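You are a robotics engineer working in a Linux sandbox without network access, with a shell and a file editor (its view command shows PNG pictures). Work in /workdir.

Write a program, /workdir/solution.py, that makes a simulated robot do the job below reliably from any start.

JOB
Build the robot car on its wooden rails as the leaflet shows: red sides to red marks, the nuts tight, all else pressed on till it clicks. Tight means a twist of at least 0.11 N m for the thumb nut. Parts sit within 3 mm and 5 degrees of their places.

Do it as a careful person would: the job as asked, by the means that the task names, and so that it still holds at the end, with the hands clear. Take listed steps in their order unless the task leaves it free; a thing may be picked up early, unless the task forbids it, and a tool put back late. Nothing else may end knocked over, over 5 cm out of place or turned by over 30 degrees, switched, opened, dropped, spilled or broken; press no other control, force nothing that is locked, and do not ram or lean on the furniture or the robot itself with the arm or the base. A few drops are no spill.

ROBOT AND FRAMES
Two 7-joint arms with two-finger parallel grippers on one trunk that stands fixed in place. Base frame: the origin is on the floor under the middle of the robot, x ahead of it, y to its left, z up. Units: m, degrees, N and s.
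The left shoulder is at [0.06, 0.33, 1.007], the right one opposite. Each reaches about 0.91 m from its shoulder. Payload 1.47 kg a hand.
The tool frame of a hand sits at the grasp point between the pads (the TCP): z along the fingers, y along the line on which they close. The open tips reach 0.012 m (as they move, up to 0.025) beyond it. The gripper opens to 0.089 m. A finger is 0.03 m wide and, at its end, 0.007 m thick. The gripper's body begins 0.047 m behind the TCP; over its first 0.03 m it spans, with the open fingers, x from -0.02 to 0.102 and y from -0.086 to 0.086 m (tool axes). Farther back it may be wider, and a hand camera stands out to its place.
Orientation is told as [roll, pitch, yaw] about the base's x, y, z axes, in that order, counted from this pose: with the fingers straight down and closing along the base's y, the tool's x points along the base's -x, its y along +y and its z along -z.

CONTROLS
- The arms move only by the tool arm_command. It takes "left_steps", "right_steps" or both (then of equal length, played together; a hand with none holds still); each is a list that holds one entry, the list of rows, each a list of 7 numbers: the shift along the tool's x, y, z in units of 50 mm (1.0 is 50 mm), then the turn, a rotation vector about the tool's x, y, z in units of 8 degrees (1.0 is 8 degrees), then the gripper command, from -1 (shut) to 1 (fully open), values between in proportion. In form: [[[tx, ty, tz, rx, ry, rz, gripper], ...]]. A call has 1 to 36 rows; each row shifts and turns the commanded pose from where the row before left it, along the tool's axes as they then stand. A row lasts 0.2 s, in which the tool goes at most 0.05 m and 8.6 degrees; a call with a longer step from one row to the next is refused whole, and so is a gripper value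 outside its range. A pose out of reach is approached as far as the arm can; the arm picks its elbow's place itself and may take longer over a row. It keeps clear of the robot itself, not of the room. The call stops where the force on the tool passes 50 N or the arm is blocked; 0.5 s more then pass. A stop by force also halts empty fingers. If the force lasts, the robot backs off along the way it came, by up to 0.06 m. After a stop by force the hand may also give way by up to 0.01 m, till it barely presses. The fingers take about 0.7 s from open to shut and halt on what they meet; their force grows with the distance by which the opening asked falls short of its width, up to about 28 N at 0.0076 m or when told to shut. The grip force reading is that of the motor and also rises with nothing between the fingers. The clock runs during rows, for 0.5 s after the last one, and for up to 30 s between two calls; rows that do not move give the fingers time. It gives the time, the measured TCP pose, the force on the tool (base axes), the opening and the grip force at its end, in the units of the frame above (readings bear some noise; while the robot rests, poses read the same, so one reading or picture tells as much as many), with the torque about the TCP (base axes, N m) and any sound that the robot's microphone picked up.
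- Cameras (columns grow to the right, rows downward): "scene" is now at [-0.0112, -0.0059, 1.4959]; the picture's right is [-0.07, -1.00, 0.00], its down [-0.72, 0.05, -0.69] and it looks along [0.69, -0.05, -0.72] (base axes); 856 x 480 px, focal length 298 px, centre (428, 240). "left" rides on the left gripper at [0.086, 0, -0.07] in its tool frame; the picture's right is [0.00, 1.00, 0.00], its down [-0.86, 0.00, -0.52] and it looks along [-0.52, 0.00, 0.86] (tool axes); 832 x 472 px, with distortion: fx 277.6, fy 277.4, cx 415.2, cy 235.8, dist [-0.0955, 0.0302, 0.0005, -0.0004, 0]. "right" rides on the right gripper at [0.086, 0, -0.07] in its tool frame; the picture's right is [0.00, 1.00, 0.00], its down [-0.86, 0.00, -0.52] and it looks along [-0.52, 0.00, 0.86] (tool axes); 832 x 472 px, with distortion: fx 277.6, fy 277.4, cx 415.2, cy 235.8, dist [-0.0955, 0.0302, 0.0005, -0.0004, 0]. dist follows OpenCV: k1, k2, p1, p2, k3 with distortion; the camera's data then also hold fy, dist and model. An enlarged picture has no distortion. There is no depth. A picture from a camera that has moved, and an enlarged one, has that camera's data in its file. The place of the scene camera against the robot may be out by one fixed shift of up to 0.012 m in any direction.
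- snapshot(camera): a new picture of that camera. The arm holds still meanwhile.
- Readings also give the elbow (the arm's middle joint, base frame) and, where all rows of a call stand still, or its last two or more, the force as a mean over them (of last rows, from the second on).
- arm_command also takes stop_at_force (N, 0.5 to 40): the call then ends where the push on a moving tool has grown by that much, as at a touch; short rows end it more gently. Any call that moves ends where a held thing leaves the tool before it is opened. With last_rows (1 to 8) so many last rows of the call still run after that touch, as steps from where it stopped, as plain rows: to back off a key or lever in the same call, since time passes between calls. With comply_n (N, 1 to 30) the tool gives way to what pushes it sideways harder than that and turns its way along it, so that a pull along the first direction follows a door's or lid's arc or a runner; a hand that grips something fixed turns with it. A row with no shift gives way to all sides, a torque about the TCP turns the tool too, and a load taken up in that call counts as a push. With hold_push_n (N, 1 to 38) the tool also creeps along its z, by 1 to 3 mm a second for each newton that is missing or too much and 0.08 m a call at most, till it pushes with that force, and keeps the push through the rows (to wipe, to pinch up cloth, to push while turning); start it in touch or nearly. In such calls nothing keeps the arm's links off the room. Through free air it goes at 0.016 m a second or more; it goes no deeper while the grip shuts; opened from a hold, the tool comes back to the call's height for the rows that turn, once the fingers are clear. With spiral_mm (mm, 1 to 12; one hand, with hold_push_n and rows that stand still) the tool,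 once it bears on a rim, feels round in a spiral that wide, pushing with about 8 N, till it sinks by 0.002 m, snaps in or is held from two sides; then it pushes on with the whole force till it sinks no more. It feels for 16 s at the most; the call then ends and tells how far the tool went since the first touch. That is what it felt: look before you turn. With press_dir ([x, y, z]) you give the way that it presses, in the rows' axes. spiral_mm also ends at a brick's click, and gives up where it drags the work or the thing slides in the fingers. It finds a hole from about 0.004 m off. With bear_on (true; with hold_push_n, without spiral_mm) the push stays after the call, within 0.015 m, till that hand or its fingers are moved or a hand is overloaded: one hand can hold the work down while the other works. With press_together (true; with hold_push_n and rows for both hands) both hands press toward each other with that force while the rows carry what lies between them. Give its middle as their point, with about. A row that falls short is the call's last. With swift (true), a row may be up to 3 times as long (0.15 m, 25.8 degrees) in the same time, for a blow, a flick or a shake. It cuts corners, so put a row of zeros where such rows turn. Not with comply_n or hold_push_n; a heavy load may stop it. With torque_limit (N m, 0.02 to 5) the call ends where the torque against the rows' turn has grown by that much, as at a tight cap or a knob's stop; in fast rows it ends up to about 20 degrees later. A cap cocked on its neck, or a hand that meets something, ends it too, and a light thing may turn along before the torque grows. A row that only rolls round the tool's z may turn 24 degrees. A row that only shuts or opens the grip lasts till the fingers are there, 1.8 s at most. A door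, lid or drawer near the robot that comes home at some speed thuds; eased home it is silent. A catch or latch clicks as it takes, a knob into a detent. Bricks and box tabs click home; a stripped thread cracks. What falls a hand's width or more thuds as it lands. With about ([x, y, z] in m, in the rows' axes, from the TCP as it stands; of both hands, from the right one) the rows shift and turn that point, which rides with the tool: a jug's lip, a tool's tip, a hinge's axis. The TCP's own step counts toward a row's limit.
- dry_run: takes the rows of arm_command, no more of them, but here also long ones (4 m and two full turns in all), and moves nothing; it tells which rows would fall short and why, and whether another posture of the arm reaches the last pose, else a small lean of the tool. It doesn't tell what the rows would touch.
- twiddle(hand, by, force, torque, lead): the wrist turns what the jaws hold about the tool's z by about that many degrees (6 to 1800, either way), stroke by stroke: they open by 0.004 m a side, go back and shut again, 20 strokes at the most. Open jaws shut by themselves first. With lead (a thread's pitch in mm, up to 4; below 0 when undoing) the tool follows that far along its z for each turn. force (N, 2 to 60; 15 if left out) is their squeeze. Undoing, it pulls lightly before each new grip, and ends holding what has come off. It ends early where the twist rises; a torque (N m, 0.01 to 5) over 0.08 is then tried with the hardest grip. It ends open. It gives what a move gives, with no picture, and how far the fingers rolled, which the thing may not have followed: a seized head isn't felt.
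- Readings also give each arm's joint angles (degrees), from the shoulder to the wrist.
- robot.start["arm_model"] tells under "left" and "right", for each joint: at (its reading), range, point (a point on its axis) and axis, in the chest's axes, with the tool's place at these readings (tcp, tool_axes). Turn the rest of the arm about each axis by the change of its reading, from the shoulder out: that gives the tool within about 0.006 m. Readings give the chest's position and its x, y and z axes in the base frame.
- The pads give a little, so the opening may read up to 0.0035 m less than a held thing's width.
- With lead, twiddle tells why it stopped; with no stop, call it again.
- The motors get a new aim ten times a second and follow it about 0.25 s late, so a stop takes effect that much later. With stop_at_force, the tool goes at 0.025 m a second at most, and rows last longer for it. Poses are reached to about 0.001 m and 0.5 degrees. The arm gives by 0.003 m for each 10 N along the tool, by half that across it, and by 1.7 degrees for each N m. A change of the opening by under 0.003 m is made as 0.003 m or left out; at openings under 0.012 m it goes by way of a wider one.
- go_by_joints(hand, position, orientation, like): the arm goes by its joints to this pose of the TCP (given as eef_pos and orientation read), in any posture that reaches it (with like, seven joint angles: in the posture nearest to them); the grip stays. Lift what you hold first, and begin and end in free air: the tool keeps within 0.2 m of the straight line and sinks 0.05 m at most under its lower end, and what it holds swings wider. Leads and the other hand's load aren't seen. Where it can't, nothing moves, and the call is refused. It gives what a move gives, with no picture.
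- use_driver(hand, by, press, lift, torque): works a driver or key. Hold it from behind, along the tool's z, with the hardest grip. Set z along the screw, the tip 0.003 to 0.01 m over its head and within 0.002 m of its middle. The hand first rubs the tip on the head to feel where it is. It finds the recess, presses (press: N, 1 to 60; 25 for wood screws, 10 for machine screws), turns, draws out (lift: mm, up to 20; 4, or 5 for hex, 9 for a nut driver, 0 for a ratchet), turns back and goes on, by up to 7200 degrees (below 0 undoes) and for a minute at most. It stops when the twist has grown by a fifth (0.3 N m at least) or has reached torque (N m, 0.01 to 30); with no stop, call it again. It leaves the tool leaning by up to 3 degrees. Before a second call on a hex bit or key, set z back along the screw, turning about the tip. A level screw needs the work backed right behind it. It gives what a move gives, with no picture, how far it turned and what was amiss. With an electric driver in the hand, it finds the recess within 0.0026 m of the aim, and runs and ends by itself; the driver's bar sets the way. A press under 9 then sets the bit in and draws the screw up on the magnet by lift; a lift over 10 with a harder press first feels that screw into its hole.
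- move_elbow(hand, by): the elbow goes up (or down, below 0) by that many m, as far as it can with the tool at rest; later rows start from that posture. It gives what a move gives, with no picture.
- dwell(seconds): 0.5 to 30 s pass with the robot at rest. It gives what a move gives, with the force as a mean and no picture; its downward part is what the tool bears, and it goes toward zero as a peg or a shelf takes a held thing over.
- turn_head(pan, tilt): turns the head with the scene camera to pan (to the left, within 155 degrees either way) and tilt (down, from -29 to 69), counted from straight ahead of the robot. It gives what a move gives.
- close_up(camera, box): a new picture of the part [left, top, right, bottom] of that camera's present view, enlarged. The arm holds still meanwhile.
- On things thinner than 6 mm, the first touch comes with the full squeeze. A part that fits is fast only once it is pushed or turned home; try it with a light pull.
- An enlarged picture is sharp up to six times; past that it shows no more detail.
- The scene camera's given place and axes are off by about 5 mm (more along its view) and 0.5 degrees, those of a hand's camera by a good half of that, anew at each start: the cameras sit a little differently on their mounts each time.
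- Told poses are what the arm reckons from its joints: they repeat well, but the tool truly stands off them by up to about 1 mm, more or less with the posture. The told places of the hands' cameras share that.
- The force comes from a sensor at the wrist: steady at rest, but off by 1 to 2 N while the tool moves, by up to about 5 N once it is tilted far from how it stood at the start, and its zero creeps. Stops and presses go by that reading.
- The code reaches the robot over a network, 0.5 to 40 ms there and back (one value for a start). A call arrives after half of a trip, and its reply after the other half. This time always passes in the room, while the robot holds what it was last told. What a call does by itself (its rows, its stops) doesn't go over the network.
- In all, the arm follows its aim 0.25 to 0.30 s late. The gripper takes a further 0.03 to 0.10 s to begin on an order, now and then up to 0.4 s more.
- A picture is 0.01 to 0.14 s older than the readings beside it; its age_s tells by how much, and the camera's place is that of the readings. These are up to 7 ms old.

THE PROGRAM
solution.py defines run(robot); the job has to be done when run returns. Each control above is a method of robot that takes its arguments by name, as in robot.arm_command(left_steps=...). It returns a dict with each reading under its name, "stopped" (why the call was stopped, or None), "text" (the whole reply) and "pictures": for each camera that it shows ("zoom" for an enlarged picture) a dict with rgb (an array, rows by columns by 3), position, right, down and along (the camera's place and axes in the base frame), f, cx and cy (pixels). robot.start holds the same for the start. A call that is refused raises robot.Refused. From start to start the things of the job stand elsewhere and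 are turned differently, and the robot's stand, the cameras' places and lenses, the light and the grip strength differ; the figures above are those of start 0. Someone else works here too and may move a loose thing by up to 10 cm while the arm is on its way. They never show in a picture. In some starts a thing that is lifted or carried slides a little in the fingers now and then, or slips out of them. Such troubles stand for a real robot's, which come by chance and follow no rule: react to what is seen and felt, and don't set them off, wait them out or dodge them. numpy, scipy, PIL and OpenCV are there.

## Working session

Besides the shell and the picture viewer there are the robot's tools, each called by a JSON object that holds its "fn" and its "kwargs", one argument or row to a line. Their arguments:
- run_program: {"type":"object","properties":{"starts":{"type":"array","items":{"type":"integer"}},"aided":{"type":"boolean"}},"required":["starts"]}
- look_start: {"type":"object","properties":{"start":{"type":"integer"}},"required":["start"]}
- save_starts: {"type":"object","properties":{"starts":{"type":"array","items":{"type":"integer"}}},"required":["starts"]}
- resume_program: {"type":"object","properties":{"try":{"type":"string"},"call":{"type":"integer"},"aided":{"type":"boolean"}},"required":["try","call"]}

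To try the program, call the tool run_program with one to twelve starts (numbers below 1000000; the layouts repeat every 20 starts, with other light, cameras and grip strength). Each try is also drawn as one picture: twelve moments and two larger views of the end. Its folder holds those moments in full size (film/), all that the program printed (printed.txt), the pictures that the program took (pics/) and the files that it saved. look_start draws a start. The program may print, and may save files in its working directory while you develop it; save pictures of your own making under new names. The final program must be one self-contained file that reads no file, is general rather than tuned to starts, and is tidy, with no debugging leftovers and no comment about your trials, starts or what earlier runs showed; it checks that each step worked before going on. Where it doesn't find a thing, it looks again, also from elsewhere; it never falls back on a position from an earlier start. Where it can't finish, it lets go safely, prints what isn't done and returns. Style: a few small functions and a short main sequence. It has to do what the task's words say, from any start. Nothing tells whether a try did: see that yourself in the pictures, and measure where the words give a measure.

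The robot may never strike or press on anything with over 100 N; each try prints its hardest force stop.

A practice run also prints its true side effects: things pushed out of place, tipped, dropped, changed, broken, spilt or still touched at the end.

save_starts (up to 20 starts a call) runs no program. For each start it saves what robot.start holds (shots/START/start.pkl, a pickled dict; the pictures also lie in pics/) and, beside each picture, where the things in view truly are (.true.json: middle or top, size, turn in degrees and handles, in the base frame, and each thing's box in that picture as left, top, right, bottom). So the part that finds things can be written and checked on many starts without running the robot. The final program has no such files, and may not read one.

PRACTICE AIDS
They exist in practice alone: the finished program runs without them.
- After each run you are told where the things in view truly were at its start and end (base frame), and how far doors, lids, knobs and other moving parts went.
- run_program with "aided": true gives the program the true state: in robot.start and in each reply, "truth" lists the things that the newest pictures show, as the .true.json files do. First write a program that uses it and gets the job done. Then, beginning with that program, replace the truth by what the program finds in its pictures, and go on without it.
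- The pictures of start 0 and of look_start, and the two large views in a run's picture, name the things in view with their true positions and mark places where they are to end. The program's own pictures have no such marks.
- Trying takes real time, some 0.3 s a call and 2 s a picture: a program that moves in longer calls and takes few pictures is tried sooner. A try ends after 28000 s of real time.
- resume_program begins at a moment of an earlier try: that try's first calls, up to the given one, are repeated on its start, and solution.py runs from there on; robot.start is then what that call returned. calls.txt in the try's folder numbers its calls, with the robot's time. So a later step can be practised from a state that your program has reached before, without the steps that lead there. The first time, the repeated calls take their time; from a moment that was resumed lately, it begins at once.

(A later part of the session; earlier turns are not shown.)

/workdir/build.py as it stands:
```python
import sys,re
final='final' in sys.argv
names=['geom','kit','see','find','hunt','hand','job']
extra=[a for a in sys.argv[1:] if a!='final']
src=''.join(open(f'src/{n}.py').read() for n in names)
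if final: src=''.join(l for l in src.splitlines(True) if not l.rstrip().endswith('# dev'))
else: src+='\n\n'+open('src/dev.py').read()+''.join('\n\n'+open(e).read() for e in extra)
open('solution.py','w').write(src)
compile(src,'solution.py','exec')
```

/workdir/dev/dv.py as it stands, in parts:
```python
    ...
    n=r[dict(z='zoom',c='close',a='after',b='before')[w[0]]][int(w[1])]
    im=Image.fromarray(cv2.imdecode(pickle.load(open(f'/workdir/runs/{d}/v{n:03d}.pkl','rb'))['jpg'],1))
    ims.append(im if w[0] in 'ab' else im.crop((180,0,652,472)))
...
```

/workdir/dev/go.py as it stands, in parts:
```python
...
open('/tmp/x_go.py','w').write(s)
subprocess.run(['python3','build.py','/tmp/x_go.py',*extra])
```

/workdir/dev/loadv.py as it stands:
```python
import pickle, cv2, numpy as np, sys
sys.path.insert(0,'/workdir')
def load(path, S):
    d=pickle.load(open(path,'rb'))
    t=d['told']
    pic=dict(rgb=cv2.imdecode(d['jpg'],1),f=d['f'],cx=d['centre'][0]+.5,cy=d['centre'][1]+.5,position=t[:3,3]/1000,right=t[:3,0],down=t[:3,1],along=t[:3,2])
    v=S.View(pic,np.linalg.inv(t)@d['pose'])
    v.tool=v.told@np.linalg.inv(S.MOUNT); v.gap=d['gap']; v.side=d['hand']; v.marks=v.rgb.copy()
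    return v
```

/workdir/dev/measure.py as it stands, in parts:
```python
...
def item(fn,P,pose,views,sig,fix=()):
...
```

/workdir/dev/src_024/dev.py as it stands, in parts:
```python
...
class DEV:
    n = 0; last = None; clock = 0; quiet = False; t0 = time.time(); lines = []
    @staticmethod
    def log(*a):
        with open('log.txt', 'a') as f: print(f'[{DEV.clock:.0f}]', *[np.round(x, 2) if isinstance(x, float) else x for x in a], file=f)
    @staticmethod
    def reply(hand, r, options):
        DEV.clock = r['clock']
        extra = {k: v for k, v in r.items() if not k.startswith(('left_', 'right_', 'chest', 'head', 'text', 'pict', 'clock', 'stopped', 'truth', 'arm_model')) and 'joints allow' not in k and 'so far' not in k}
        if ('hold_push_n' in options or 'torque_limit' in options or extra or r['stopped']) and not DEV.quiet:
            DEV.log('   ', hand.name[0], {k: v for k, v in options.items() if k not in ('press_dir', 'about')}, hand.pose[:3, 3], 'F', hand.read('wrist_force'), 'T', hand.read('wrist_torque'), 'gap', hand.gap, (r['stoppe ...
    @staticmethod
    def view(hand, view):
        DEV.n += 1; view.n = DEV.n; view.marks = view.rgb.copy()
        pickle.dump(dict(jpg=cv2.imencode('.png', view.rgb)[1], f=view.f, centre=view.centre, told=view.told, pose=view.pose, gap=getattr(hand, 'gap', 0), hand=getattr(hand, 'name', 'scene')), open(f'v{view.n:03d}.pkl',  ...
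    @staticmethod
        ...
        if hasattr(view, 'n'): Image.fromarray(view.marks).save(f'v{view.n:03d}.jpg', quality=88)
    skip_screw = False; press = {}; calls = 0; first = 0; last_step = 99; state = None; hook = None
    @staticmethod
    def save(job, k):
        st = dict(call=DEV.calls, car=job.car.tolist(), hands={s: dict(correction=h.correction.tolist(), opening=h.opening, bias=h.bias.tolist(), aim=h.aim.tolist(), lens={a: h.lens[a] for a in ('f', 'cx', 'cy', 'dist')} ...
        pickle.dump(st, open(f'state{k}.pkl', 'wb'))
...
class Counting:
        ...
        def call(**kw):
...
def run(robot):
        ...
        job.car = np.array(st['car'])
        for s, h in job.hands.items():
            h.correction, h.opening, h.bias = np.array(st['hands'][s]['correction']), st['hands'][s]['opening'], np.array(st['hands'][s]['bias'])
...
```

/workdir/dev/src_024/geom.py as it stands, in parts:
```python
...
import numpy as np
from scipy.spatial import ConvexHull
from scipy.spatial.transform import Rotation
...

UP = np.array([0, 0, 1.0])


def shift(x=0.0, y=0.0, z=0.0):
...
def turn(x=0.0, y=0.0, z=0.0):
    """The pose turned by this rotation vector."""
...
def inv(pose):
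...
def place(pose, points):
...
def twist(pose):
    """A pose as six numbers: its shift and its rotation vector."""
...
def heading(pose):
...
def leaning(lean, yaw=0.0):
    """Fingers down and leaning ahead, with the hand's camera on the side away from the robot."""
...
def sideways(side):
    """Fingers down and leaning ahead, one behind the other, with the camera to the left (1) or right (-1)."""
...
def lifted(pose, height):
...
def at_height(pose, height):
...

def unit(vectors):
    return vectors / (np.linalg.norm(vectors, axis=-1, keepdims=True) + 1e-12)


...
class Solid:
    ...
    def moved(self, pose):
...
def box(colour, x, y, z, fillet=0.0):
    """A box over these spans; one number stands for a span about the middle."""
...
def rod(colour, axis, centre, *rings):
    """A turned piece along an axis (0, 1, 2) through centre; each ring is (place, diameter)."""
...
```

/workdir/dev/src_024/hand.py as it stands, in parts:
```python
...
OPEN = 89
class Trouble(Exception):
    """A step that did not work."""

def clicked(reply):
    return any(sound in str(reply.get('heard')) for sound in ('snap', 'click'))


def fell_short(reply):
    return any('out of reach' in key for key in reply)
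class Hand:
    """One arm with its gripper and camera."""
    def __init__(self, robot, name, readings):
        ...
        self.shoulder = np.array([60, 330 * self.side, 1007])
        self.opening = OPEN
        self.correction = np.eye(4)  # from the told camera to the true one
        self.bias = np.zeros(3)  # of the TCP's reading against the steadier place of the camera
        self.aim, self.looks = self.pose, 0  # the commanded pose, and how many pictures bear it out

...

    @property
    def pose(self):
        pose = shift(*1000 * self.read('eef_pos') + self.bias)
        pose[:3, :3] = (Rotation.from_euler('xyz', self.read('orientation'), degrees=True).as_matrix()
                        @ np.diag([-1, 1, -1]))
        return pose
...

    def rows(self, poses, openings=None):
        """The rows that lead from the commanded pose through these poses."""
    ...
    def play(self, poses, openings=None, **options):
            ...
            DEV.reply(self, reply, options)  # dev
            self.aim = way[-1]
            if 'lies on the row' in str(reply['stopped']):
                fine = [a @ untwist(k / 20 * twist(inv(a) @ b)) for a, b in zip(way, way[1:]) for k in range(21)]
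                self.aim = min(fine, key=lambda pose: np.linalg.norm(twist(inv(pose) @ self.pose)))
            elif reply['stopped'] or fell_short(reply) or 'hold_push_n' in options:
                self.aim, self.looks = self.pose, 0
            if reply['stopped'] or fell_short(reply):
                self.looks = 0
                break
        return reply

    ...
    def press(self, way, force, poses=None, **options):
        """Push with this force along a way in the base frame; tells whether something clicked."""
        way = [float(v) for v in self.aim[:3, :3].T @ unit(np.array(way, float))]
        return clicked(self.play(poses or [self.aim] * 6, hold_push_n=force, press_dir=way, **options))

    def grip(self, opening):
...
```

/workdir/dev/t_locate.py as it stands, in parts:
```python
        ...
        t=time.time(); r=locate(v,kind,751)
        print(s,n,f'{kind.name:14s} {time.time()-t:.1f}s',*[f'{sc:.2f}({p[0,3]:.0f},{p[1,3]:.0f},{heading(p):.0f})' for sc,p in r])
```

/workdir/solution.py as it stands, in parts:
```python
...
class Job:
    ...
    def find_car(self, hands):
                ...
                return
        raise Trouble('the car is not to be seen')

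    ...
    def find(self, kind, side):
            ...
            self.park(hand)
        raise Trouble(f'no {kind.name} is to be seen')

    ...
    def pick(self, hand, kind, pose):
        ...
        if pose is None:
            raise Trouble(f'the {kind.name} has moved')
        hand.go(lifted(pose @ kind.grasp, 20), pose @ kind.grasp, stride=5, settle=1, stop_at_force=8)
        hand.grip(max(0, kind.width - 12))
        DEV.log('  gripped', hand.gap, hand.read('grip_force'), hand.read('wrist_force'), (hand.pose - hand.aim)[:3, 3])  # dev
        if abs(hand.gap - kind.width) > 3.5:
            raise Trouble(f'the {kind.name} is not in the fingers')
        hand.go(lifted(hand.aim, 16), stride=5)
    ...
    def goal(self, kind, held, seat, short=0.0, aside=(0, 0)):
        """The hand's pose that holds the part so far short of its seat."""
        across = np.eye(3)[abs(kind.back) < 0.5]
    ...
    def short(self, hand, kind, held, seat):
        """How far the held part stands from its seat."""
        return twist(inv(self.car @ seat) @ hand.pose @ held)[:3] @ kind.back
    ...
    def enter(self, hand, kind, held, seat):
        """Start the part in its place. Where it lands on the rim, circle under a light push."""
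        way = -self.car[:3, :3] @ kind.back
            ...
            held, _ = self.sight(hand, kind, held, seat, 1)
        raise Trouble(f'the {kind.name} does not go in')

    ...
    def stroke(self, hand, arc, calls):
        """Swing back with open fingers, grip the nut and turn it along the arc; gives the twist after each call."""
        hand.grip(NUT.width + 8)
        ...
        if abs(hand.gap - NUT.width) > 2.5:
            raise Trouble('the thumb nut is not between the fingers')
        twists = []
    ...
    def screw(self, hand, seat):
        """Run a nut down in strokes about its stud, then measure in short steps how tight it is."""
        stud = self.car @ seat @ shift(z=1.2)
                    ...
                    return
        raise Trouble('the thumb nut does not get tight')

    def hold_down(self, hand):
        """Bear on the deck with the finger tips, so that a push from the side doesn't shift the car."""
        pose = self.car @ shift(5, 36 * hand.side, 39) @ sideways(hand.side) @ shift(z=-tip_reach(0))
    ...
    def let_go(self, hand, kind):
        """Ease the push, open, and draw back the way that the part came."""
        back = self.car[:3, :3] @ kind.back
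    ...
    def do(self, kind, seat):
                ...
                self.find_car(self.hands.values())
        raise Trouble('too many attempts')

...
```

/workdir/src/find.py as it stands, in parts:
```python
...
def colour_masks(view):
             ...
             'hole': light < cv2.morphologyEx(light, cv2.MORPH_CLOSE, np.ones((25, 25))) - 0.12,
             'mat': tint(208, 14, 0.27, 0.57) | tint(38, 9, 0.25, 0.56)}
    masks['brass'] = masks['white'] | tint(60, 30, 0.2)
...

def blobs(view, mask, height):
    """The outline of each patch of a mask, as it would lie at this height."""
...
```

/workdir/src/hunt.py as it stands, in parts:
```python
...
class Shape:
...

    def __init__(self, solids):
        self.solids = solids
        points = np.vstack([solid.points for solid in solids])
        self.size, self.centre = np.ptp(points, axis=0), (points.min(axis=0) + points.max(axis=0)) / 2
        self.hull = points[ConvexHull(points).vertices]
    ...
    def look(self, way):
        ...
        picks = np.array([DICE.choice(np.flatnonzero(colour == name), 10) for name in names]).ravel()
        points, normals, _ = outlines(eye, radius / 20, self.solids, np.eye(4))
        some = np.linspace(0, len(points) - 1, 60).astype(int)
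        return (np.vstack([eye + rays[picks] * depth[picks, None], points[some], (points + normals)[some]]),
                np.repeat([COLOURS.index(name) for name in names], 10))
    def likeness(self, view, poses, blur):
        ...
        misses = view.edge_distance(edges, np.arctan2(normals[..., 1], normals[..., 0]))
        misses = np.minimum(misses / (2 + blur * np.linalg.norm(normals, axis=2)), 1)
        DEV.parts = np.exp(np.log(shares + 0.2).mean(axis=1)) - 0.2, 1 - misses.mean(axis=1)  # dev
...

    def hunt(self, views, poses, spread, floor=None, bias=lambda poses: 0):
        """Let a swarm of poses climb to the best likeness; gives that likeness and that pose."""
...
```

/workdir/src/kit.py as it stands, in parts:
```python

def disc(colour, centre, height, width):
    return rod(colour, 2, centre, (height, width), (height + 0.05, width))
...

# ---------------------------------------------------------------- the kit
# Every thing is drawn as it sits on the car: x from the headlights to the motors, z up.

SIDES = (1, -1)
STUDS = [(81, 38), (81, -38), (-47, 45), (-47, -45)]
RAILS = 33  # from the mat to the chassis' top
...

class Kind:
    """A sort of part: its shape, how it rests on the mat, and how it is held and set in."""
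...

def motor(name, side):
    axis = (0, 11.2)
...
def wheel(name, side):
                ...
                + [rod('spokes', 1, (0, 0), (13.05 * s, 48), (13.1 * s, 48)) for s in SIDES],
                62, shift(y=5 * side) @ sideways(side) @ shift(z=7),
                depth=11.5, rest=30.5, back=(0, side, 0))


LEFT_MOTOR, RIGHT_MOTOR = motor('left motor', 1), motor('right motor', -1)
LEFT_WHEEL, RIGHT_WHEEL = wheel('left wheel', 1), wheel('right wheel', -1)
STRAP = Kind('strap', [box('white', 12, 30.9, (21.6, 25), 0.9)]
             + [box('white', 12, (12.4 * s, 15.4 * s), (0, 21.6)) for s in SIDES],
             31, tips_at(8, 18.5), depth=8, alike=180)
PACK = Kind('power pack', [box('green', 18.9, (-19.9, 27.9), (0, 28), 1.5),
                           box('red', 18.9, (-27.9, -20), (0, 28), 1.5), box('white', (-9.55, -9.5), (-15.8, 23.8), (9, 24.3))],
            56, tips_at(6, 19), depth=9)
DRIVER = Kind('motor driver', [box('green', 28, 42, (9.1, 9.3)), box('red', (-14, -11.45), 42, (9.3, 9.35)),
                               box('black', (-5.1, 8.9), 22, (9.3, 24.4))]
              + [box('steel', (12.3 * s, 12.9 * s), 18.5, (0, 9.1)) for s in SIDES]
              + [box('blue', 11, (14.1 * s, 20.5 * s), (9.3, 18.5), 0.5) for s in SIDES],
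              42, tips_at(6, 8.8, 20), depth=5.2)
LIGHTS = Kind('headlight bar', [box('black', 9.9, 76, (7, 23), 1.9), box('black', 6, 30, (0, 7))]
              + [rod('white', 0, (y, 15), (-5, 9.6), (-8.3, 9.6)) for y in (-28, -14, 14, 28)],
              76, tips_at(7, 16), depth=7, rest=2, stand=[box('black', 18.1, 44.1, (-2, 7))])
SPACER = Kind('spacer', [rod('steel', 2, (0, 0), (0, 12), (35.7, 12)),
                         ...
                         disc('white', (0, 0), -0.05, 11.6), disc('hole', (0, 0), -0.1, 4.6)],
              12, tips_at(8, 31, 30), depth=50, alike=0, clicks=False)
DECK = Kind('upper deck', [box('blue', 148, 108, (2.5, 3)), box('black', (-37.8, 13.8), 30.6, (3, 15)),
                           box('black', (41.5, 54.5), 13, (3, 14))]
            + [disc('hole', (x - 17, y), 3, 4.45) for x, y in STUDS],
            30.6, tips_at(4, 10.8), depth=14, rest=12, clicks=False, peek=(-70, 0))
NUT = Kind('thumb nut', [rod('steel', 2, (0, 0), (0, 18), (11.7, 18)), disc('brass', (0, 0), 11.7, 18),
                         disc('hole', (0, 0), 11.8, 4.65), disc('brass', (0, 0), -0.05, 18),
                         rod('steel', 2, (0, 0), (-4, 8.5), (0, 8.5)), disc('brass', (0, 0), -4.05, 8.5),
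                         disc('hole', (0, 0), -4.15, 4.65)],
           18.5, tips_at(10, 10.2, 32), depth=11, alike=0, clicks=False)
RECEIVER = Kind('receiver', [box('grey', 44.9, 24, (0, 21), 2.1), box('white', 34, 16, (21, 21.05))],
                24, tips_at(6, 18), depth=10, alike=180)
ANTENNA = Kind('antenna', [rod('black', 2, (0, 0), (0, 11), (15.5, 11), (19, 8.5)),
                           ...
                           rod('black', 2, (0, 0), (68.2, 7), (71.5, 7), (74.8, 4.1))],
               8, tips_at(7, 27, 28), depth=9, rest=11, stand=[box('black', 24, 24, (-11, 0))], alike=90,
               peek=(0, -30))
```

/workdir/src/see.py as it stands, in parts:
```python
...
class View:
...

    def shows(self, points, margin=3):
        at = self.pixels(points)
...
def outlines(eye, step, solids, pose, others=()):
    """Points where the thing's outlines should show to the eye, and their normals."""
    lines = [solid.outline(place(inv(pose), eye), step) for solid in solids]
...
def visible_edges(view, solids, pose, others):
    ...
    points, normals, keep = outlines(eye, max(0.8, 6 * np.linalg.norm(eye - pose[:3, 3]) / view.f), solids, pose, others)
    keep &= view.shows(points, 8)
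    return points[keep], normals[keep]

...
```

```bash
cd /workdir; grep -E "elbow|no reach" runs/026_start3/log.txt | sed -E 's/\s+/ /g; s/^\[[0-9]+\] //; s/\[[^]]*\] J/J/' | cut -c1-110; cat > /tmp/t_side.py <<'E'
import sys; sys.path.insert(0,'/workdir/dev')
from t_hunt import *
ims=[]
for f in 'side','top':
    n,aim=pickle.load(open(f'runs/026_start3/{f}.pkl','rb')); v=load(f'runs/026_start3/v{n:03d}.pkl',S); im=v.rgb.copy()
    for a in range(-80,141,20):
        for z in range(-280,41,20):
            u,w=v.pixels(place(aim,[a,0,z] if f=='side' else [0,a-20,z])); cv2.circle(im,(int(u),int(w)),3 if z%100==0 and (a if f=='side' else a-20)%100==0 else 1,(255,0,0) if z==0 or (a if f=='side' else a-20)==0 else (0,255,0),-1)
    ims.append(im)
Image.fromarray(np.hstack(ims)).save('/tmp/m.png')
E
python3 /tmp/t_side.py
```

```text
steep right J [ 32.3 5.4 -5. 134.5 -138. 40.8 154. ] elbow [ 130. -291.1 1294. ]
side left J [ 0. 9.4 -2.6 123.2 77.5 82.3 48. ] elbow [ 159.2 332. 1288.1]
50 75 0 left J [ 48. 15.7 -11.8 127.3 -127.9 45.4 152.5] elbow [ 154. 241. 1274.9]
50 75 -30 left J [ 71.4 49.3 -57. 134.4 -13.3 -67.5 43.3] elbow [ 178. 116. 1176.]
50 75 30 left J [ 79.5 33.4 -38.6 111.3 -75.9 54.8 134.5] elbow [ 128.2 143.9 1229. ]
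50 40 60 left J [ 61. 36.4 -27.8 85.2 -25.2 69.6 107.8] elbow [ 183.8 156.9 1215. ]
50 40 -60 left J [ -0.9 15.1 26.4 119.5 50.2 21. -80.4] elbow [ 181.9 309.1 1277.9]
50 -20 0 left J [25.5 49.7 -4.3 50. 11.2 98.9 22.5] elbow [ 294.1 222.9 1155.9]
50 -20 40 left J [25.8 37.8 -8.3 71.6 22.2 82.7 53.9] elbow [ 262. 241.1 1207.2]
50 -20 -40 left J [ 30.2 53.3 -3.8 43.3 -1.2 103.1 -12.4] elbow [ 292. 198.9 1140. ]
50 10 100 left J [ 47.2 36.8 -25.5 75.7 7.4 76.6 123.7] elbow [ 222. 189. 1213.2]
50 10 -100 left J [ 16.7 26.7 8.5 90.3 7. 61.2 -78.9] elbow [ 228. 271.1 1244.8]
50 10 0 left J [36.9 22. -9.8 98.8 -1.3 50.8 29.3] elbow [ 192. 242. 1259.1]
200 75 0 left J [ 44.4 5.6 -26.4 140. -153.9 41. 167.2] elbow [ 129.8 294.1 1293.8]
200 75 -30 left J [-36.7 34.4 38.1 144.9 -28.6 -58.3 -15. ] elbow [ 239. 422.9 1225.9]
200 75 30 left J [ 27.5 13.2 4. 131.4 -104.8 61.9 144. ] elbow [ 163.1 272.1 1280.1]
200 40 60 left J [ 26.4 17.5 0.3 108.9 -47. 61.3 113.3] elbow [ 183.8 268. 1271.1]
200 40 -60 left J [-13.1 8.5 18.5 124.2 55.4 36.5 -97.9] elbow [ 153.8 335.1 1289. ]
200 -20 0 left J [ 5.9 35.9 8. 73. -0.3 90.9 13.4] elbow [ 272.2 300.9 1214.1]
200 -20 40 left J [ 3.2 29.3 4.8 84.3 12.5 80.6 44.2] elbow [ 249. 315. 1237.1]
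200 -20 -40 left J [ 9.6 34.9 10. 75. -12.8 89.9 -18.8] elbow [ 265.9 286.1 1218. ]
200 10 100 left J [ 19.7 21.8 -3.8 95.8 -8.1 67.6 119.7] elbow [ 209.1 279.9 1259.9]
200 10 -100 left J [ -5.8 18.9 17.2 102. 5.1 60.2 -92. ] elbow [ 202.9 329. 1267.8]
200 10 0 left J [ 7.9 11.8 6.1 112.8 -4.7 46.3 17. ] elbow [ 169.1 309.1 1283.1]
50 75 0 right J [ 58. 9. -34.6 137.1 -146.7 41.2 165.6] elbow [ 131.9 -270.9 1290.2]
50 75 -30 right J [ 4.5 29. 1. 141.5 -26. -66.1 3.7] elbow [ 248. -313.9 1238.2]
50 75 30 right J [ 92.6 32.9 -63.4 126.5 -86.4 39.3 144.9] elbow [ 99. -148.9 1240. ]
50 40 60 right J [ 72. 28.9 -48.7 105.6 -23.1 54.6 101.1] elbow [ 150.9 -178. 1247. ]
50 40 -60 right J [ 21.2 9.5 -11.6 122.5 61.3 36.4 -97.5] elbow [ 155.9 -303.9 1287.1]
50 -20 0 right J [ 28.8 40.6 -22.5 67.6 17.5 94.5 6.9] elbow [ 269. -238.1 1197.9]
50 -20 40 right J [ 31.2 33.7 -28.1 81. 29.1 84.8 38.2] elbow [ 245. -247.1 1225. ]
50 -20 -40 right J [ 34.3 39.4 -22.1 70. 5.2 91.1 -26.3] elbow [ 256. -220.1 1203.1]
50 10 100 right J [ 54.9 30.9 -43.7 91.6 12.3 69.8 109.7] elbow [ 195. -201.1 1238.9]
50 10 -100 right J [ 26.9 20.5 -15.5 99.1 17.5 61.8 -96.2] elbow [ 200. -274.9 1264.1]
50 10 0 right J [ 47.1 16.1 -31.3 110. 6.9 46.7 13.1] elbow [ 164. -258.1 1275.9]
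200 75 0 right J [ 27.3 28.7 -26.6 149.1 -0.2 -69.6 12.9] elbow [ 232.1 -268.1 1241.9]
200 75 30 right J [ 50.1 8.8 -35.1 138.7 -120.2 49.7 152.9] elbow [ 139. -282.2 1289.9]
200 40 60 right J [ 52.1 13.7 -40.8 119.9 -43.2 45.3 103. ] elbow [ 153. -266.2 1282. ]
200 -20 0 right J [ 19.7 35.9 -26.2 76.1 13.1 91.3 -7.2] elbow [ 265.9 -281.1 1216.9]
200 -20 40 right J [ 19.5 32.2 -30.8 83.4 25.5 86.9 24.1] elbow [ 252. -290. 1231.]
200 -20 -40 right J [ 26.5 31.9 -26.9 83.4 1.4 83.4 -39.4] elbow [ 244.9 -265.1 1231. ]
200 10 100 right J [ 43.2 23.4 -43.8 101.7 6.7 63.4 98.2] elbow [ 194.9 -253.1 1260.8]
200 10 -100 right J [ 16.9 18.8 -21.6 101.6 18.1 64.7 -112.3] elbow [ 200. -307. 1269.]
200 10 0 right J [ 34.2 11.2 -34.1 116. 8.8 45.3 -5. ] elbow [ 158.9 -298.2 1286. ]
```

View /tmp/m.png

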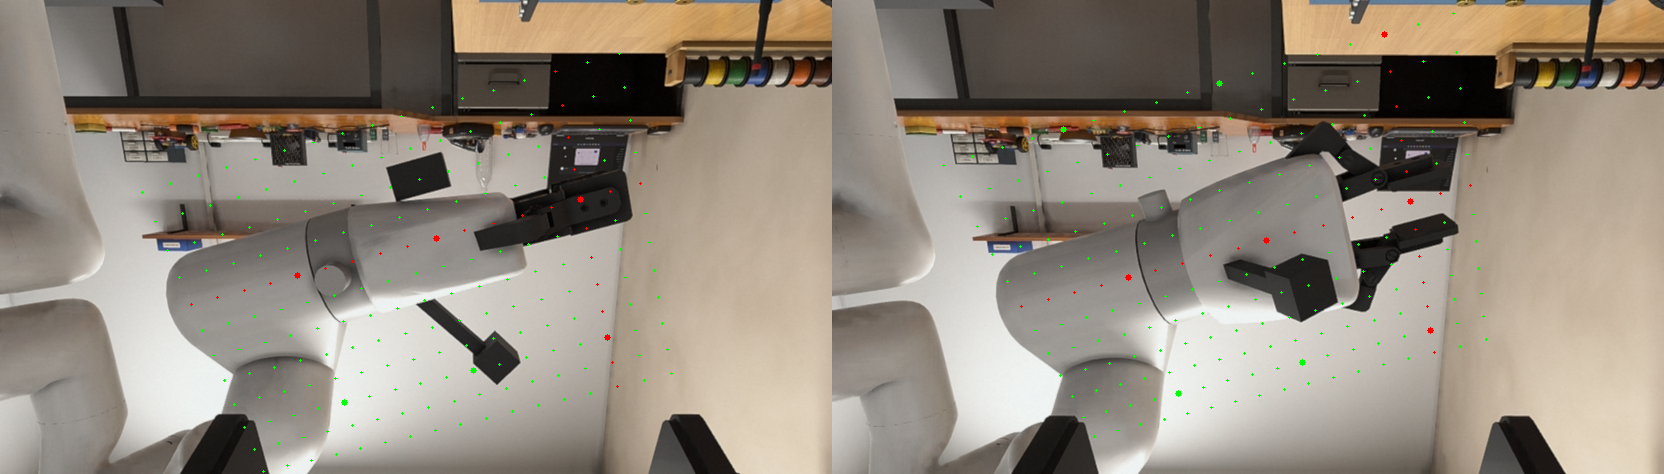

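```bash
cd /workdir
python3 - <<'E'
import re
# ---- geom
s=open('src/geom.py').read()
s=s.replace('''def unit(vectors):''','''def spins(axis, count=24):
    """Poses turned in even steps about an axis (0, 1, 2)."""
    return np.array([turn(*np.eye(3)[axis] * 360 * k / count) for k in range(count)])


def angle(a, b):
    """By how much poses are turned against each other."""
    return np.degrees(np.arccos(np.clip(((a * b)[..., :3, :3].sum(axis=(-2, -1)) - 1) / 2, -1, 1)))


def unit(vectors):''')
open('src/geom.py','w').write(s)

# ---- find: keep the colours only
s=open('src/find.py').read()
s=s[:s.index('def blobs')].rstrip()+'\n'
s=s.replace("""'mat': tint(208, 14, 0.27, 0.57) | tint(38, 9, 0.25, 0.56)}""","""'mat': tint(208, 14, 0.27, 0.62), 'wood': tint(38, 9, 0.25, 0.56)}""")
open('src/find.py','w').write(s)

s=open('src/hunt.py').read()
s=s.replace("""    def __init__(self, solids):
        self.solids = solids
        points = np.vstack([solid.points for solid in solids])
""","""    def __init__(self, solids, trim=()):
        self.solids = [*solids, *trim]  # trim is seen, but neither bears the thing nor is gripped
        points = np.vstack([solid.points + solid.fillet * way for solid in solids for way in (*np.eye(3), *-np.eye(3))])
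""")
a=s.index('    def hunt(')
s=s[:a]+'''    def hunt(self, views, rays, turns, floors, spread):
        """Let a swarm of poses climb to the best likeness; gives that likeness and that pose.

        The swarm starts with these turns on the rays, which are pairs of points. Its lowest points
        stay between the two floors.
        """
        def rate(poses, step):
            lowest = self.lowest(poses)
            poses[:, 2, 3] += np.clip(lowest, *floors) - lowest
            return np.mean([self.likeness(view, poses, 0.5 + 4 * step) for view in views], axis=0)

        poses, (eyes, ends) = turns @ shift(*-self.centre), DICE.choice(rays, len(turns)).swapaxes(0, 1)
        heights = DICE.uniform(*floors, len(poses)) - self.lowest(poses)
        poses[:, :3, 3] += eyes + (ends - eyes) * ((heights - eyes[:, 2]) / (ends - eyes)[:, 2])[:, None]
        for step in np.geomspace(1, 0.06, 8):
            scores = rate(poses, step)
            for _ in range(5):
                tries = self.jiggled(poses, step * np.array(spread) * DICE.uniform(0.2, 1, (len(poses), 1)))
                rated = rate(tries, step)
                poses[rated > scores], scores = tries[rated > scores], np.maximum(rated, scores)
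            order = np.argsort(-scores)
            poses = poses[np.r_[order[:len(poses) // 3], order[:len(poses) // 6 + 1], np.repeat(order[:3], 10)]]
        return scores.max(), poses[0]


def chance_turns(count, lies=None):
    """Turns by chance: any, or else those that only swing one of these lies about the vertical."""
    turns = np.tile(np.eye(4), (count, 1, 1))
    if lies is None:
        turns[:, :3, :3] = Rotation.from_quat(DICE.normal(size=(count, 4))).as_matrix()
        return turns
    turns[:, :3, :3] = Rotation.from_rotvec(DICE.uniform(-np.pi, np.pi, (count, 1)) * UP).as_matrix()
    return turns @ DICE.choice(lies, count)


def patches(view, colour, largest):
    """For each patch of this colour, the rays through its pixels."""
    mask = cv2.morphologyEx(view.masks[colour] & ~view.cover(view.hand), cv2.MORPH_OPEN, np.ones((4, 4)))
    count, labels, stats, _ = cv2.connectedComponentsWithStats(mask)
    for k in range(1, count):
        if 40 < stats[k, 4] < largest:
            yield view.rays(np.argwhere(labels == k)[:, ::-1])


def guesses(views, kind, rays, mat, effort=1):
    """The best poses of such a part on these rays: as it was laid out, lying on the mat, and anyhow.
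    Each comes with its likeness and with how likely that is in itself."""
    size = 2 + kind.size.max() / 12
    flat, free = [size, size, 0, 0, 0, 20], [size, size, size, 20, 20, 20]
    return [(0.09, *kind.laid_out.hunt(views, rays, chance_turns(150 * effort, [np.eye(4)]), [mat + kind.rest] * 2, flat)),
            (0.05, *kind.hunt(views, rays, chance_turns(300 * effort, kind.lies), [mat] * 2, flat)),
            (0, *kind.hunt(views, rays, chance_turns(800 * effort), [mat - 2, mat + 85], free))]
'''
open('src/hunt.py','w').write(s)

s=open('src/see.py').read()
s=s.replace('''    def shows(self''','''    def rays(self, pixels):
        """The rays through these pixels, each as two points."""
        ends = place(self.pose, np.c_[(pixels - self.centre) / self.f, np.ones(len(pixels))])
        return np.stack(np.broadcast_arrays(self.pose[:3, 3], ends), axis=1)

    def shows(self''')
open('src/see.py','w').write(s)

s=open('src/kit.py').read()
a=s.index('class Kind'); b=s.index('def motor')
s=s[:a]+'''LIES = np.array([turn(), turn(x=180), turn(x=90), turn(x=-90), turn(y=90), turn(y=-90)])


class Kind(Shape):
    """A sort of part: its shape, how it rests on the mat, and how it is held and set in."""

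    def __init__(self, name, solids, width, tips, depth, trim=(), stand=(), rest=0, alike=spins(2, 1), back=UP,
                 clicks=True, peek=(0, 0)):
        super().__init__(solids, trim)
        self.name = name
        self.width = width  # between the pads
        self.grasps = np.array(tips) @ shift(z=-tip_reach(width))  # the tool's usual poses in the part's frame
        self.depth = depth  # from its first touch with the car to its seat
        self.laid_out = Shape([*solids, *stand]) if stand else self  # with what it stands in at first
        self.rest = rest  # how high over the mat it then lies
        self.alike = alike  # the turns after which it is the same again
        self.back = np.array(back)  # the side from which it goes on
        self.clicks = clicks
        self.peek = peek  # how far aside it has to be held for the camera to see its place
        self.colour = next(solid.colour for solid in solids if solid.colour != 'steel')
        self.lies = np.array([lie for lie in LIES if self.steady(lie)])
        self.grasp = self.grasps[0]  # dev

    def steady(self, lie):
        """Whether it stays as it is put on the mat."""
        points = place(lie, self.hull - self.centre)
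        low = points[:, 2].min()
        foot = points[points[:, 2] < low + 2.2, :2]
        return np.r_[foot.max(axis=0), -foot.min(axis=0)].min() > -0.18 * low


def tips_at(x, z, lean=25):
    """The middle of the finger tips. The hand leans, for it does not reach the car pointing down;
    to reach farther, it leans more about the tips' lower corner."""
    return [shift(x, 0, z) @ leaning(lean) @ shift(-15) @ turn(y=more) @ shift(15) for more in (0, 8, 16)]


'''+s[b:]
s=s.replace("""                62, shift(y=5 * side) @ sideways(side) @ shift(z=7),
                depth=11.5, rest=30.5, back=(0, side, 0))""","""                62, [shift(y=5 * side) @ turn(y=-more) @ sideways(side) @ shift(z=7) for more in (0, 8, 16)],
                depth=11.5, alike=spins(1), back=(0, side, 0))""")
s=s.replace("depth=8, alike=180","depth=8, alike=spins(2, 2)").replace("depth=10, alike=180","depth=10, alike=spins(2, 2)")
s=s.replace("depth=7, rest=2, stand","depth=7, stand").replace("depth=14, rest=12,","depth=14, rest=14.5,")
s=s.replace("depth=50, alike=0, clicks=False)","depth=50, clicks=False,\n              alike=np.vstack([spins(2), shift(z=36) @ turn(x=180) @ spins(2)]))")
a=s.index("NUT = "); b=s.index("RECEIVER =")
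s=s[:a]+"""NUT = Kind('thumb nut', [rod('steel', 2, (0, 0), (0, 18), (11.7, 18)), disc('brass', (0, 0), 11.7, 18),
                         disc('brass', (0, 0), -0.05, 18), disc('hole', (0, 0), 11.8, 4.65)],
           18.5, tips_at(10, 10.2, 32), depth=11, alike=spins(2), clicks=False,
           trim=[rod('steel', 2, (0, 0), (-4, 8.5), (0, 8.5)), disc('brass', (0, 0), -4.05, 8.5),
                 disc('hole', (0, 0), -4.15, 4.65)])
"""+s[b:]
s=s.replace("depth=9, rest=11, stand=[box('black', 24, 24, (-11, 0))], alike=90,","depth=9, stand=[box('black', 24, 24, (-11, 0))], alike=spins(2),")
open('src/kit.py','w').write(s)
s=open('build.py').read().replace("['geom','kit','see','find','hunt','hand','job']","['geom','see','find','hunt','kit','hand','job']"); open('build.py','w').write(s)
s=open('src/kit.py').read()
a=s.index('def disc'); b=s.index('# ---------------------------------------------------------------- the kit')
head=s[a:b]; s='\n\n'+s[b:].replace("SIDES = (1, -1)\n","")
open('src/kit.py','w').write(s)
g=open('src/geom.py').read().replace("UP = np.array([0, 0, 1.0])","UP = np.array([0, 0, 1.0])\nSIDES = (1, -1)")+'\n\n'+head.rstrip()+'\n'
open('src/geom.py','w').write(g)
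s=open('dev/loadv.py').read().replace("v.marks=v.rgb.copy()","v.marks=v.rgb.copy(); v.hand=[(S.fingers(v.gap)+S.linkage(v.gap),v.tool)]"); open('dev/loadv.py','w').write(s)
E
python3 build.py; python3 -c "
from solution import *
for k in dict(STEPS): print(k.name,[ 'z -z y -y -x x'.split()[i] for i,l in enumerate(LIES) if k.steady(l)], twist(k.grasps[0])[:3], place(k.grasps[2],[0,0,24]), k.grasps[2][:3,2])
"
cat > dev/t_survey.py <<'E'
import sys; sys.path.insert(0,'/workdir/dev')
from t_hunt import *
# nominal surveys: all kinds in the first 'before' views of the runs
NOM={'left motor':[(606,85)],'right motor':[(606,-195)],'strap':[(587,150),(587,-260)],'power pack':[(652,-270)],'motor driver':[(652,160)],'headlight bar':[(586,-355)],'spacer':[(712,80),(712,130),(712,-190),(712,-240)],'upper deck':[(774,235)],'thumb nut':[(747,-320),(747,-370),(697,-320),(697,-370)],'receiver':[(611,240)],'antenna':[(816,-345)],'left wheel':[(807,94)],'right wheel':[(807,-204)]}
for d in sys.argv[1].split(','):
    views=[load(f'/workdir/runs/{d}/v{n:03d}.pkl',S) for n in (7,8)]
    for kind in dict(STEPS):
        if sys.argv[2:] and not any(a in kind.name for a in sys.argv[2:]): continue
        t=time.time(); hits=[]
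        for v in views:
            for rays in patches(v,kind.colour,3*np.prod(np.sort(kind.size)[1:])+6000):
                g=guesses([v],kind,rays,750.5); k=int(np.argmax([a+b for a,b,_ in g])); c=place(g[k][2],kind.centre)
                true=min(np.linalg.norm(c[:2]-p) for p in NOM[kind.name])<12
                hits.append((g[k][0]+g[k][1],f"{'*' if true else ''}{'ULF'[k]}{g[k][1]:.2f}"+(f"/{g[0][1]:.2f}" if true and k else '')+('' if true else f"({c[0]:.0f},{c[1]:.0f})")))
        hits.sort(reverse=True); print(d[4:],f'{kind.name:14s}',len(hits),f'{time.time()-t:.0f}s',*[h[1] for h in hits[:6]])
E
python3 dev/t_survey.py 025_start18,025_start9
```

```text
left motor ['z', '-z', 'y'] [-13.59   0.    39.41] [-5.97  0.   21.  ] [ 0.66 -0.   -0.75]
right motor ['z', '-z', '-y'] [-13.59   0.    39.41] [-5.97  0.   21.  ] [ 0.66 -0.   -0.75]
strap ['z', '-z', 'y', '-y', '-x', 'x'] [-2.43  0.   40.86] [ 5.28  0.   22.51] [ 0.66 -0.   -0.75]
power pack ['z', '-z', 'y', '-y', '-x', 'x'] [-3.16  0.   38.64] [ 5.25  0.   20.75] [ 0.66 -0.   -0.75]
motor driver ['z', '-z'] [-2.12  0.   31.1 ] [ 4.2   0.   12.27] [ 0.59 -0.   -0.81]
headlight bar ['-z', '-x', 'x'] [-0.1   0.   31.22] [ 9.45 -0.   14.06] [ 0.66 -0.   -0.75]
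spacer ['z', '-z', 'y', '-y', '-x', 'x'] [-4.49  0.   52.63] [ 4.73  0.   34.97] [ 0.72 -0.   -0.69]
upper deck ['z', '-z'] [-6.44  0.   33.18] [ 1.27  0.   14.83] [ 0.66 -0.   -0.75]
thumb nut ['z', '-z', 'y', '-y', '-x', 'x'] [-3.28  0.   31.45] [ 6.53  0.   14.11] [ 0.74 -0.   -0.67]
receiver ['z', '-z', 'y', '-y', '-x', 'x'] [-4.56  0.   40.64] [ 3.08  0.   22.24] [ 0.66 -0.   -0.75]
antenna ['y', '-y', '-x', 'x'] [-4.66  0.   48.93] [ 3.97  0.   30.98] [ 0.69 -0.   -0.72]
left wheel ['y', '-y'] [-5.69  5.   12.21] [ 6.91  5.   -7.95] [ 0.66 -0.   -0.75]
right wheel ['y', '-y'] [-5.69 -5.   12.21] [ 6.91 -5.   -7.95] [ 0.66 -0.   -0.75]
start18 left motor     16 12s *U0.79 L0.75(606,-194) F0.56(809,99) *U0.45 F0.44(779,-167) F0.39(605,-139)
start18 right motor    16 10s L0.77(607,88) *U0.63 L0.49(608,84) F0.48(809,89) F0.37(600,-175) F0.36(798,-196)
start18 strap          34 14s *F0.98/0.81 *U0.87 F0.95(617,229) F0.85(522,290) F0.84(518,292) *U0.74
start18 power pack     4 3s *U0.84 F0.30(650,163) F0.28(653,167) F0.28(648,159)
start18 motor driver   4 4s *U0.67 *U0.67 *U0.65 L0.41(652,-267)
start18 headlight bar  48 24s *U0.71 F0.67(743,228) F0.57(690,-92) F0.55(778,-224) F0.55(701,-40) F0.54(634,-60)
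start18 spacer         34 17s *F0.97/0.71 *F0.93/0.81 *F0.90/0.75 *F0.90/0.79 F0.85(586,-260) L0.78(613,239)
start18 upper deck     3 3s *U0.80 F0.25(687,195) F0.17(660,172)
start18 thumb nut      38 21s *U0.95 *U0.92 *U0.92 *U0.90 F0.79(590,156) F0.77(590,-266)
start18 receiver       39 19s *L0.95/0.76 F0.89(544,-327) F0.87(513,-421) F0.78(701,-58) F0.67(690,-14) F0.60(753,228)
start18 antenna        48 23s *U0.80 *U0.80 F0.68(799,228) F0.59(636,-26) U0.47(710,-63) U0.44(656,160)
start18 left wheel     49 26s U0.73(808,-204) *U0.69 *F0.56/0.31 U0.35(490,299) F0.40(509,-68) F0.40(787,91)
start18 right wheel    49 24s *U0.66 U0.64(811,93) U0.39(811,106) F0.44(632,-118) F0.38(782,79) U0.28(767,239)
start9 left motor     13 8s *U0.79 *U0.74 L0.75(609,-196) F0.52(793,90) F0.42(769,-136) F0.35(781,-225)
start9 right motor    13 8s L0.79(610,85) L0.73(608,85) *U0.67 F0.46(767,29) F0.38(794,-182) F0.34(775,116)
start9 strap          33 17s *F1.00/0.89 *F0.95/0.85 *U0.79 F0.87(615,233) F0.76(511,309) F0.72(549,-319)
start9 power pack     4 2s *F0.88/0.74 F0.34(649,163) F0.31(655,157) F0.31(652,167)
start9 motor driver   4 2s *U0.68 *U0.67 *U0.66 F0.42(653,-269)
start9 headlight bar  46 26s *U0.78 F0.72(739,222) F0.67(752,228) F0.65(694,-27) F0.58(516,-141) F0.53(800,-210)
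start9 spacer         33 18s *F0.96/0.79 *F0.95/0.71 *F0.94/0.83 *F0.92/0.79 L0.83(587,-262) L0.78(612,240)
start9 upper deck     3 2s *U0.83 F0.23(706,229) U0.03(682,177)
start9 thumb nut      37 19s *U0.93 *U0.93 *U0.92 *U0.91 F0.79(591,146) F0.77(588,-267)
start9 receiver       36 19s *L0.96/0.74 L0.70(703,-60) F0.62(758,233) F0.59(514,-486) L0.49(834,90) F0.54(814,-342)
start9 antenna        46 26s *U0.81 *U0.80 F0.67(800,228) F0.65(597,-317) F0.59(635,-35) U0.44(655,158)
start9 left wheel     47 28s U0.78(811,-206) *U0.76 *U0.76 F0.45(626,-126) U0.35(622,-170) F0.41(514,-116)
start9 right wheel    47 28s F0.85(810,93) *U0.75 F0.45(627,-126) U0.35(696,-74) U0.32(534,-276) U0.30(761,239)
```

```bash
cd /workdir && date && python3 - <<'E'
s=open('src/see.py').read()
s=s.replace("""    keep &= view.shows(points, 8)
    return points[keep], normals[keep]""","""    keep = (keep | (abs(pose[2, 2]) < 0.8)) & view.shows(points, 8)  # upright steel mirrors the ground
    return points[keep], normals[keep]""")
s=s.replace('''"""Points where the thing's outlines should show to the eye, and their normals."""''','''"""Points where the thing's outlines should show to the eye, their normals, and which are not of steel."""''')
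open('src/see.py','w').write(s)

s=open('src/hunt.py').read()
s=s.replace("""        points, normals, _ = outlines(eye, radius / 20, self.solids, np.eye(4))
        some = np.linspace(0, len(points) - 1, 60).astype(int)
""","""        points, normals, dull = outlines(eye, radius / 20, self.solids, np.eye(4))
        some = np.flatnonzero(dull | (abs(WAYS[way, 2]) < 0.7))
        some = some[np.linspace(0, len(some) - 1, 60).astype(int)]
""")
s=s.replace("misses / (2 + blur","misses / (1.3 + blur")
a=s.index('def patches')
s=s[:a]+'''def patches(view, colour, least):
    """For each patch of this colour that has at least so many pixels, the rays through them."""
    mask = cv2.morphologyEx(view.masks[colour] & ~view.cover(view.hand), cv2.MORPH_OPEN, np.ones((4, 4)))
    count, labels, stats, _ = cv2.connectedComponentsWithStats(mask)
    return [view.rays(np.argwhere(labels == k)[:, ::-1]) for k in range(1, count) if stats[k, 4] > least]


def guess(views, kind, rays, mat, fallen, effort=1):
    """Such a part on these rays: as it was laid out or else, if it may have fallen, lying on the mat
    or anyhow. Gives the likeness, with an allowance for what is usual, the pose and the shape."""
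    size = 2 + kind.size.max() / 12
    flat, free = [size, size, 0, 0, 0, 20], [size, size, size, 20, 20, 20]
    ways = [(0.12, kind.laid_out, chance_turns(200 * effort, [np.eye(4)]), [mat + kind.rest] * 2, flat),
            (0.06, kind, chance_turns(300 * effort, kind.lies), [mat] * 2, flat),
            (0, kind, chance_turns(800 * effort), [mat - 2, mat + 85], free)]
    found = []
    for allowance, shape, *swarm in ways if fallen else ways[:1]:
        score, pose = shape.hunt(views, rays, *swarm)
        found.append((score + allowance, pose, shape))
    DEV.guess = [round(float(f[0]), 2) for f in found]  # dev
    return max(found, key=lambda hit: hit[0])
'''
open('src/hunt.py','w').write(s)

s=open('src/kit.py').read()
s=s.replace("""        self.lies = np.array([lie for lie in LIES if self.steady(lie)])
        self.grasp = self.grasps[0]  # dev
""","""        self.body = solids
        self.weight = np.average([s.middle for s in solids], 0, [ConvexHull(s.points).volume for s in solids])
        self.lies = np.array([lie for lie in LIES if self.steady(lie)])
""")
s=s.replace("points = place(lie, self.hull - self.centre)","points = place(lie, self.hull - self.weight)")
s=s.replace("box('green', 28, 42, (9.1, 9.3))","box('green', 28, 42, (7.8, 9.3))").replace("18.5, (0, 9.1))","18.5, (0, 7.8))")
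open('src/kit.py','w').write(s)
s=open('build.py').read().replace("'hand','job'","'hand','plan','job'"); open('build.py','w').write(s)
E
cat > src/plan.py <<'E'


# ---------------------------------------------------------------- choosing how to take a part

GAPE = 10  # by how much the fingers stand wider than the part


@functools.cache
def pinches(kind):
    """All ways to pinch the part: the tool's poses in its frame, the widths, and how poor each hold is."""
    radius, cell = np.linalg.norm(kind.size) / 2, max(1.2, kind.size.max() / 60)
    span = np.arange(-radius, radius, cell)
    grid = np.array([(x, 0, z) for x in span for z in span])
    tips = np.array([(x, z) for x in np.arange(-radius - 8, radius + 9, 3 * cell) for z in span])
    poses, widths, costs = [], [], []
    for frame in shift(*kind.centre) @ np.array([turn(), turn(z=90), turn(x=90)]):
        out = np.array([5000 - first_hit([(kind.body, np.eye(4))], eye, unit(place(frame, grid) - eye))[0]
                        for eye in place(frame, [(0, 5000, 0), (0, -5000, 0)])])
        cells, out = place(frame, grid[np.isfinite(out).all(axis=0)]), out[:, None, np.isfinite(out).all(axis=0)]
        for hand in frame @ spins(1):
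            flat = place(inv(hand), cells)[:, ::2]
            across, ahead = abs(flat[:, 0] - tips[:, :1]), flat[:, 1] - tips[:, 1:]
            faces = np.where((across < 17.5) & (ahead < 1.5), out, -99).max(axis=2)
            touch = (across < 14) & (ahead < -2) & (ahead > -36) & (out > faces[..., None] - 0.7).all(axis=0)
            area, width = touch.sum(axis=1) * cell ** 2, faces.sum(axis=0)
            for k in np.flatnonzero((area > 10) & (width < 78) & ~((across < 32) & (ahead < -62)).any(axis=1)):
                pose = hand @ shift(tips[k, 0], (faces[0, k] - faces[1, k]) / 2, tips[k, 1] - tip_reach(width[k]))
                lever = np.linalg.norm(flat[touch[k]].mean(axis=0) - place(inv(hand), kind.weight)[::2])
                poses += [pose, pose * [-1, -1, 1, 1]]
                widths += [width[k]] * 2
                costs += [0.8 * np.exp(-area[k] / 40) + lever / 60] * 2
    return np.array(poses), np.array(widths), np.array(costs)


def hand_boxes(width):
    """The room that the hand takes to grip this width: middles and half sizes in the tool frame."""
    tip, half = tip_reach(width), (width + GAPE) / 2
    boxes = [(-13.5, 13.5, half + 7, -20, tip), (-15.8, 15.8, half + 7, -20, tip - 2.3),
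             (-8, 8, half + 14, -20, tip - 11.5), (-18, 18, half + 28, -47, tip - 33),
             (-28, 28, 86, -82, -47), (-56, 40, 50, -290, -82), (0, 108, 22, -100, -60)]
    x0, x1, y, z0, z1 = np.moveaxis([np.broadcast_arrays(*row, tip)[:5] for row in boxes], 0, -1)
    return np.stack([x0 + x1, 0 * y, z0 + z1], -1) / 2, np.stack([x1 - x0, 2 * y, z1 - z0], -1) / 2


def hand_lowest(poses, widths):
    middles, halves = hand_boxes(widths)
    up = poses[..., None, 2, :3]
    return (middles * up - halves * abs(up)).sum(axis=-1).min(axis=-1) + poses[..., 2, 3]


def hand_gaps(pose, width, points):
    """How far each point stays outside the hand."""
    middles, halves = hand_boxes(width)
    return (abs(place(inv(pose), points)[:, None] - middles) - halves).max(axis=2).min(axis=1)


def strain(hand, poses, widths, mat):
    """How awkward these poses are for the hand; infinite where it can't be there."""
    x, y, z = np.einsum('nij,ni->jn', poses[:, :3, :3], hand.shoulder - 70 * UP - poses[:, :3, 3])
    stretch = np.hypot(np.hypot(x, y) - 76, z + 247)
    turned, wrist = angle(poses, leaning(25)), poses[:, 1, 3] - 247 * poses[:, 1, 2]
    possible = ((stretch < 643) & (turned < 115) & (poses[:, 2, 2] < -0.1) & (abs(poses[:, 2, 1]) < 0.7)
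                & (abs(wrist) < 420) & (hand.side * wrist > -150) & (hand_lowest(poses, widths) > mat + 0.8))
    return np.where(possible, 0.6 * (turned / 110) ** 2 + np.maximum(stretch - 600, 0) / 300, np.inf)


def shell(solids):
    """Points on the top and the sides of some solids, as if they reached down to the mat."""
    eye, grid = 5000 * UP, np.dstack([*np.mgrid[-100:101:2.5, -90:91:2.5], np.zeros((81, 73))])
    tops = np.fmax(5000 - first_hit([(solids, np.eye(4))], eye, unit(grid.reshape(-1, 3) - eye))[0], -RAILS)
    tops = tops.reshape(grid.shape[:2])
    feet = np.maximum(cv2.erode(tops, np.ones((3, 3))) - 1, 2 - RAILS)
    return np.vstack([(grid + (tops - drop)[..., None] * UP)[tops - drop > feet] for drop in range(0, 170, 5)])


def clutter(views, known, car):
    """Points over the mat where no picture shows a free line of sight, other than through known things."""
    ground = np.array([(x, y, -RAILS) for x in range(-200, 160, 4) for y in range(-440, 441, 4)])
    covers = [cv2.dilate(view.cover(known + view.hand), np.ones((3, 3)), iterations=int(view.f / 250)) for view in views]
    points = []
    for height in 5, 14, 23, 33, 47, 61:
        level, votes = place(car, ground + height * UP), []
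        for view, cover in zip(views, covers):
            free = view.masks['mat'] | view.masks['wood'] * (height > 10) | ~view.masks['black'] & (height > 40)
            pixels = view.pixels(level)
            votes.append(np.where(view.shows(level) & (view.at(cover, pixels) == 0), view.at(free, pixels), -1.0))
        points.append(level[np.max(votes, axis=0) == 0])
    return np.vstack(points)


def unfitness(kind, pose):
    """How much handling a part that lies like this needs till it stands the right way round."""
    turns = pose @ kind.alike
    ahead = np.where(turns[:, 2, 2] > 0.9, turns[:, 0, 0], turns[:, 0, 2])
    return np.min(3 * np.round(np.arccos(turns[:, 2, 2].clip(-1, 1)) / np.pi * 2, 2) + np.arccos(ahead.clip(-1, 1)) / 2)


class Planner:
    """Chooses a hand and a hold for a loose part: one that sets it on the car if there is any,
    else one that puts it down on the mat in a better way."""

    def __init__(self, kind, pose, seat, mat, car_points, clutter_points, failed):
        self.kind, self.pose, self.seat, self.mat, self.failed = kind, pose, seat, mat, failed
        self.points, self.hard = np.vstack([car_points, clutter_points]), len(car_points)
        self.tree = cKDTree(self.points)

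    def crowding(self, pose, width):
        """How much is in the hand's way; infinite where it would meet the car."""
        near = np.array(self.tree.query_ball_point(place(pose, [0, 0, -60]), 135), int)
        gaps = hand_gaps(pose, width, self.points[near])
        if (gaps[near < self.hard] < 0.7).any():
            return np.inf
        return 0.25 * np.sqrt(np.clip(1 - gaps / 3, 0, 1).sum())

    def holds(self, hand, grasps, widths, costs):
        """Those of the grasps that the hand can take, as arrays: part's pose, grasp, width, cost."""
        poses = np.repeat(self.pose @ self.kind.alike, len(grasps), axis=0)
        picks = DICE.permutation(len(poses))[:60000]
        poses, picks = poses[picks], picks % len(grasps)
        grasps, widths = grasps[picks], widths[picks]
        costs, good = costs[picks] + strain(hand, poses @ grasps, widths, self.mat), []
        for k in np.flatnonzero(costs < np.inf)[:4000]:
            tool = poses[k] @ grasps[k]
            costs[k] += self.crowding(tool, widths[k])
            costs[k] += 1.5 * sum(np.linalg.norm(twist(inv(old) @ tool) * [1, 1, 1, .4, .4, .4]) < 10 for old in self.failed)
            good += [k] * (costs[k] < np.inf).item()
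            if len(good) == 1500:
                break
        return poses[good], grasps[good], widths[good], costs[good]

    def places(self, hand):
        """Poses for the part on roomy spots of the mat, with their costs."""
        def cost(spot):
            tools = np.array([shift(*spot + 35 * UP) @ leaning(lean) for lean in (-25, 0, 65)])
            room = self.tree.query(spot + 5 * UP)[0] - self.kind.size.max() / 2
            return (np.sum(np.minimum([self.crowding(tool, 50) for tool in tools], 4) / 8)
                    + np.minimum(strain(hand, tools, 50, self.mat - 20), 1).sum() / 2 + max(25 - room, 0) / 10
                    + np.linalg.norm(spot - self.pose[:3, 3]) / 1500 + np.linalg.norm(spot - self.seat[:3, 3]) / 1000)

        spots = [np.array([x, hand.side * y, self.mat]) for x in range(500, 800, 20) for y in range(-100, 380, 20)]
        for price, spot in sorted(((cost(spot), spot) for spot in spots), key=lambda pair: pair[0])[:4:3]:
            for pose in (shift(*spot) @ spins(2)[:, None] @ self.kind.lies @ shift(*-self.kind.centre)).reshape(-1, 4, 4):
                yield lifted(pose, self.mat - self.kind.lowest(pose)), 1.2 + price + unfitness(self.kind, pose)

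    def moves(self, hand, holds, goals, usual=False):
        """The best pairs of a hold and a goal, each as: cost, hand, part's pose, grasp, width, goal."""
        poses, grasps, widths, costs = holds
        goals = list(goals) if len(poses) else []
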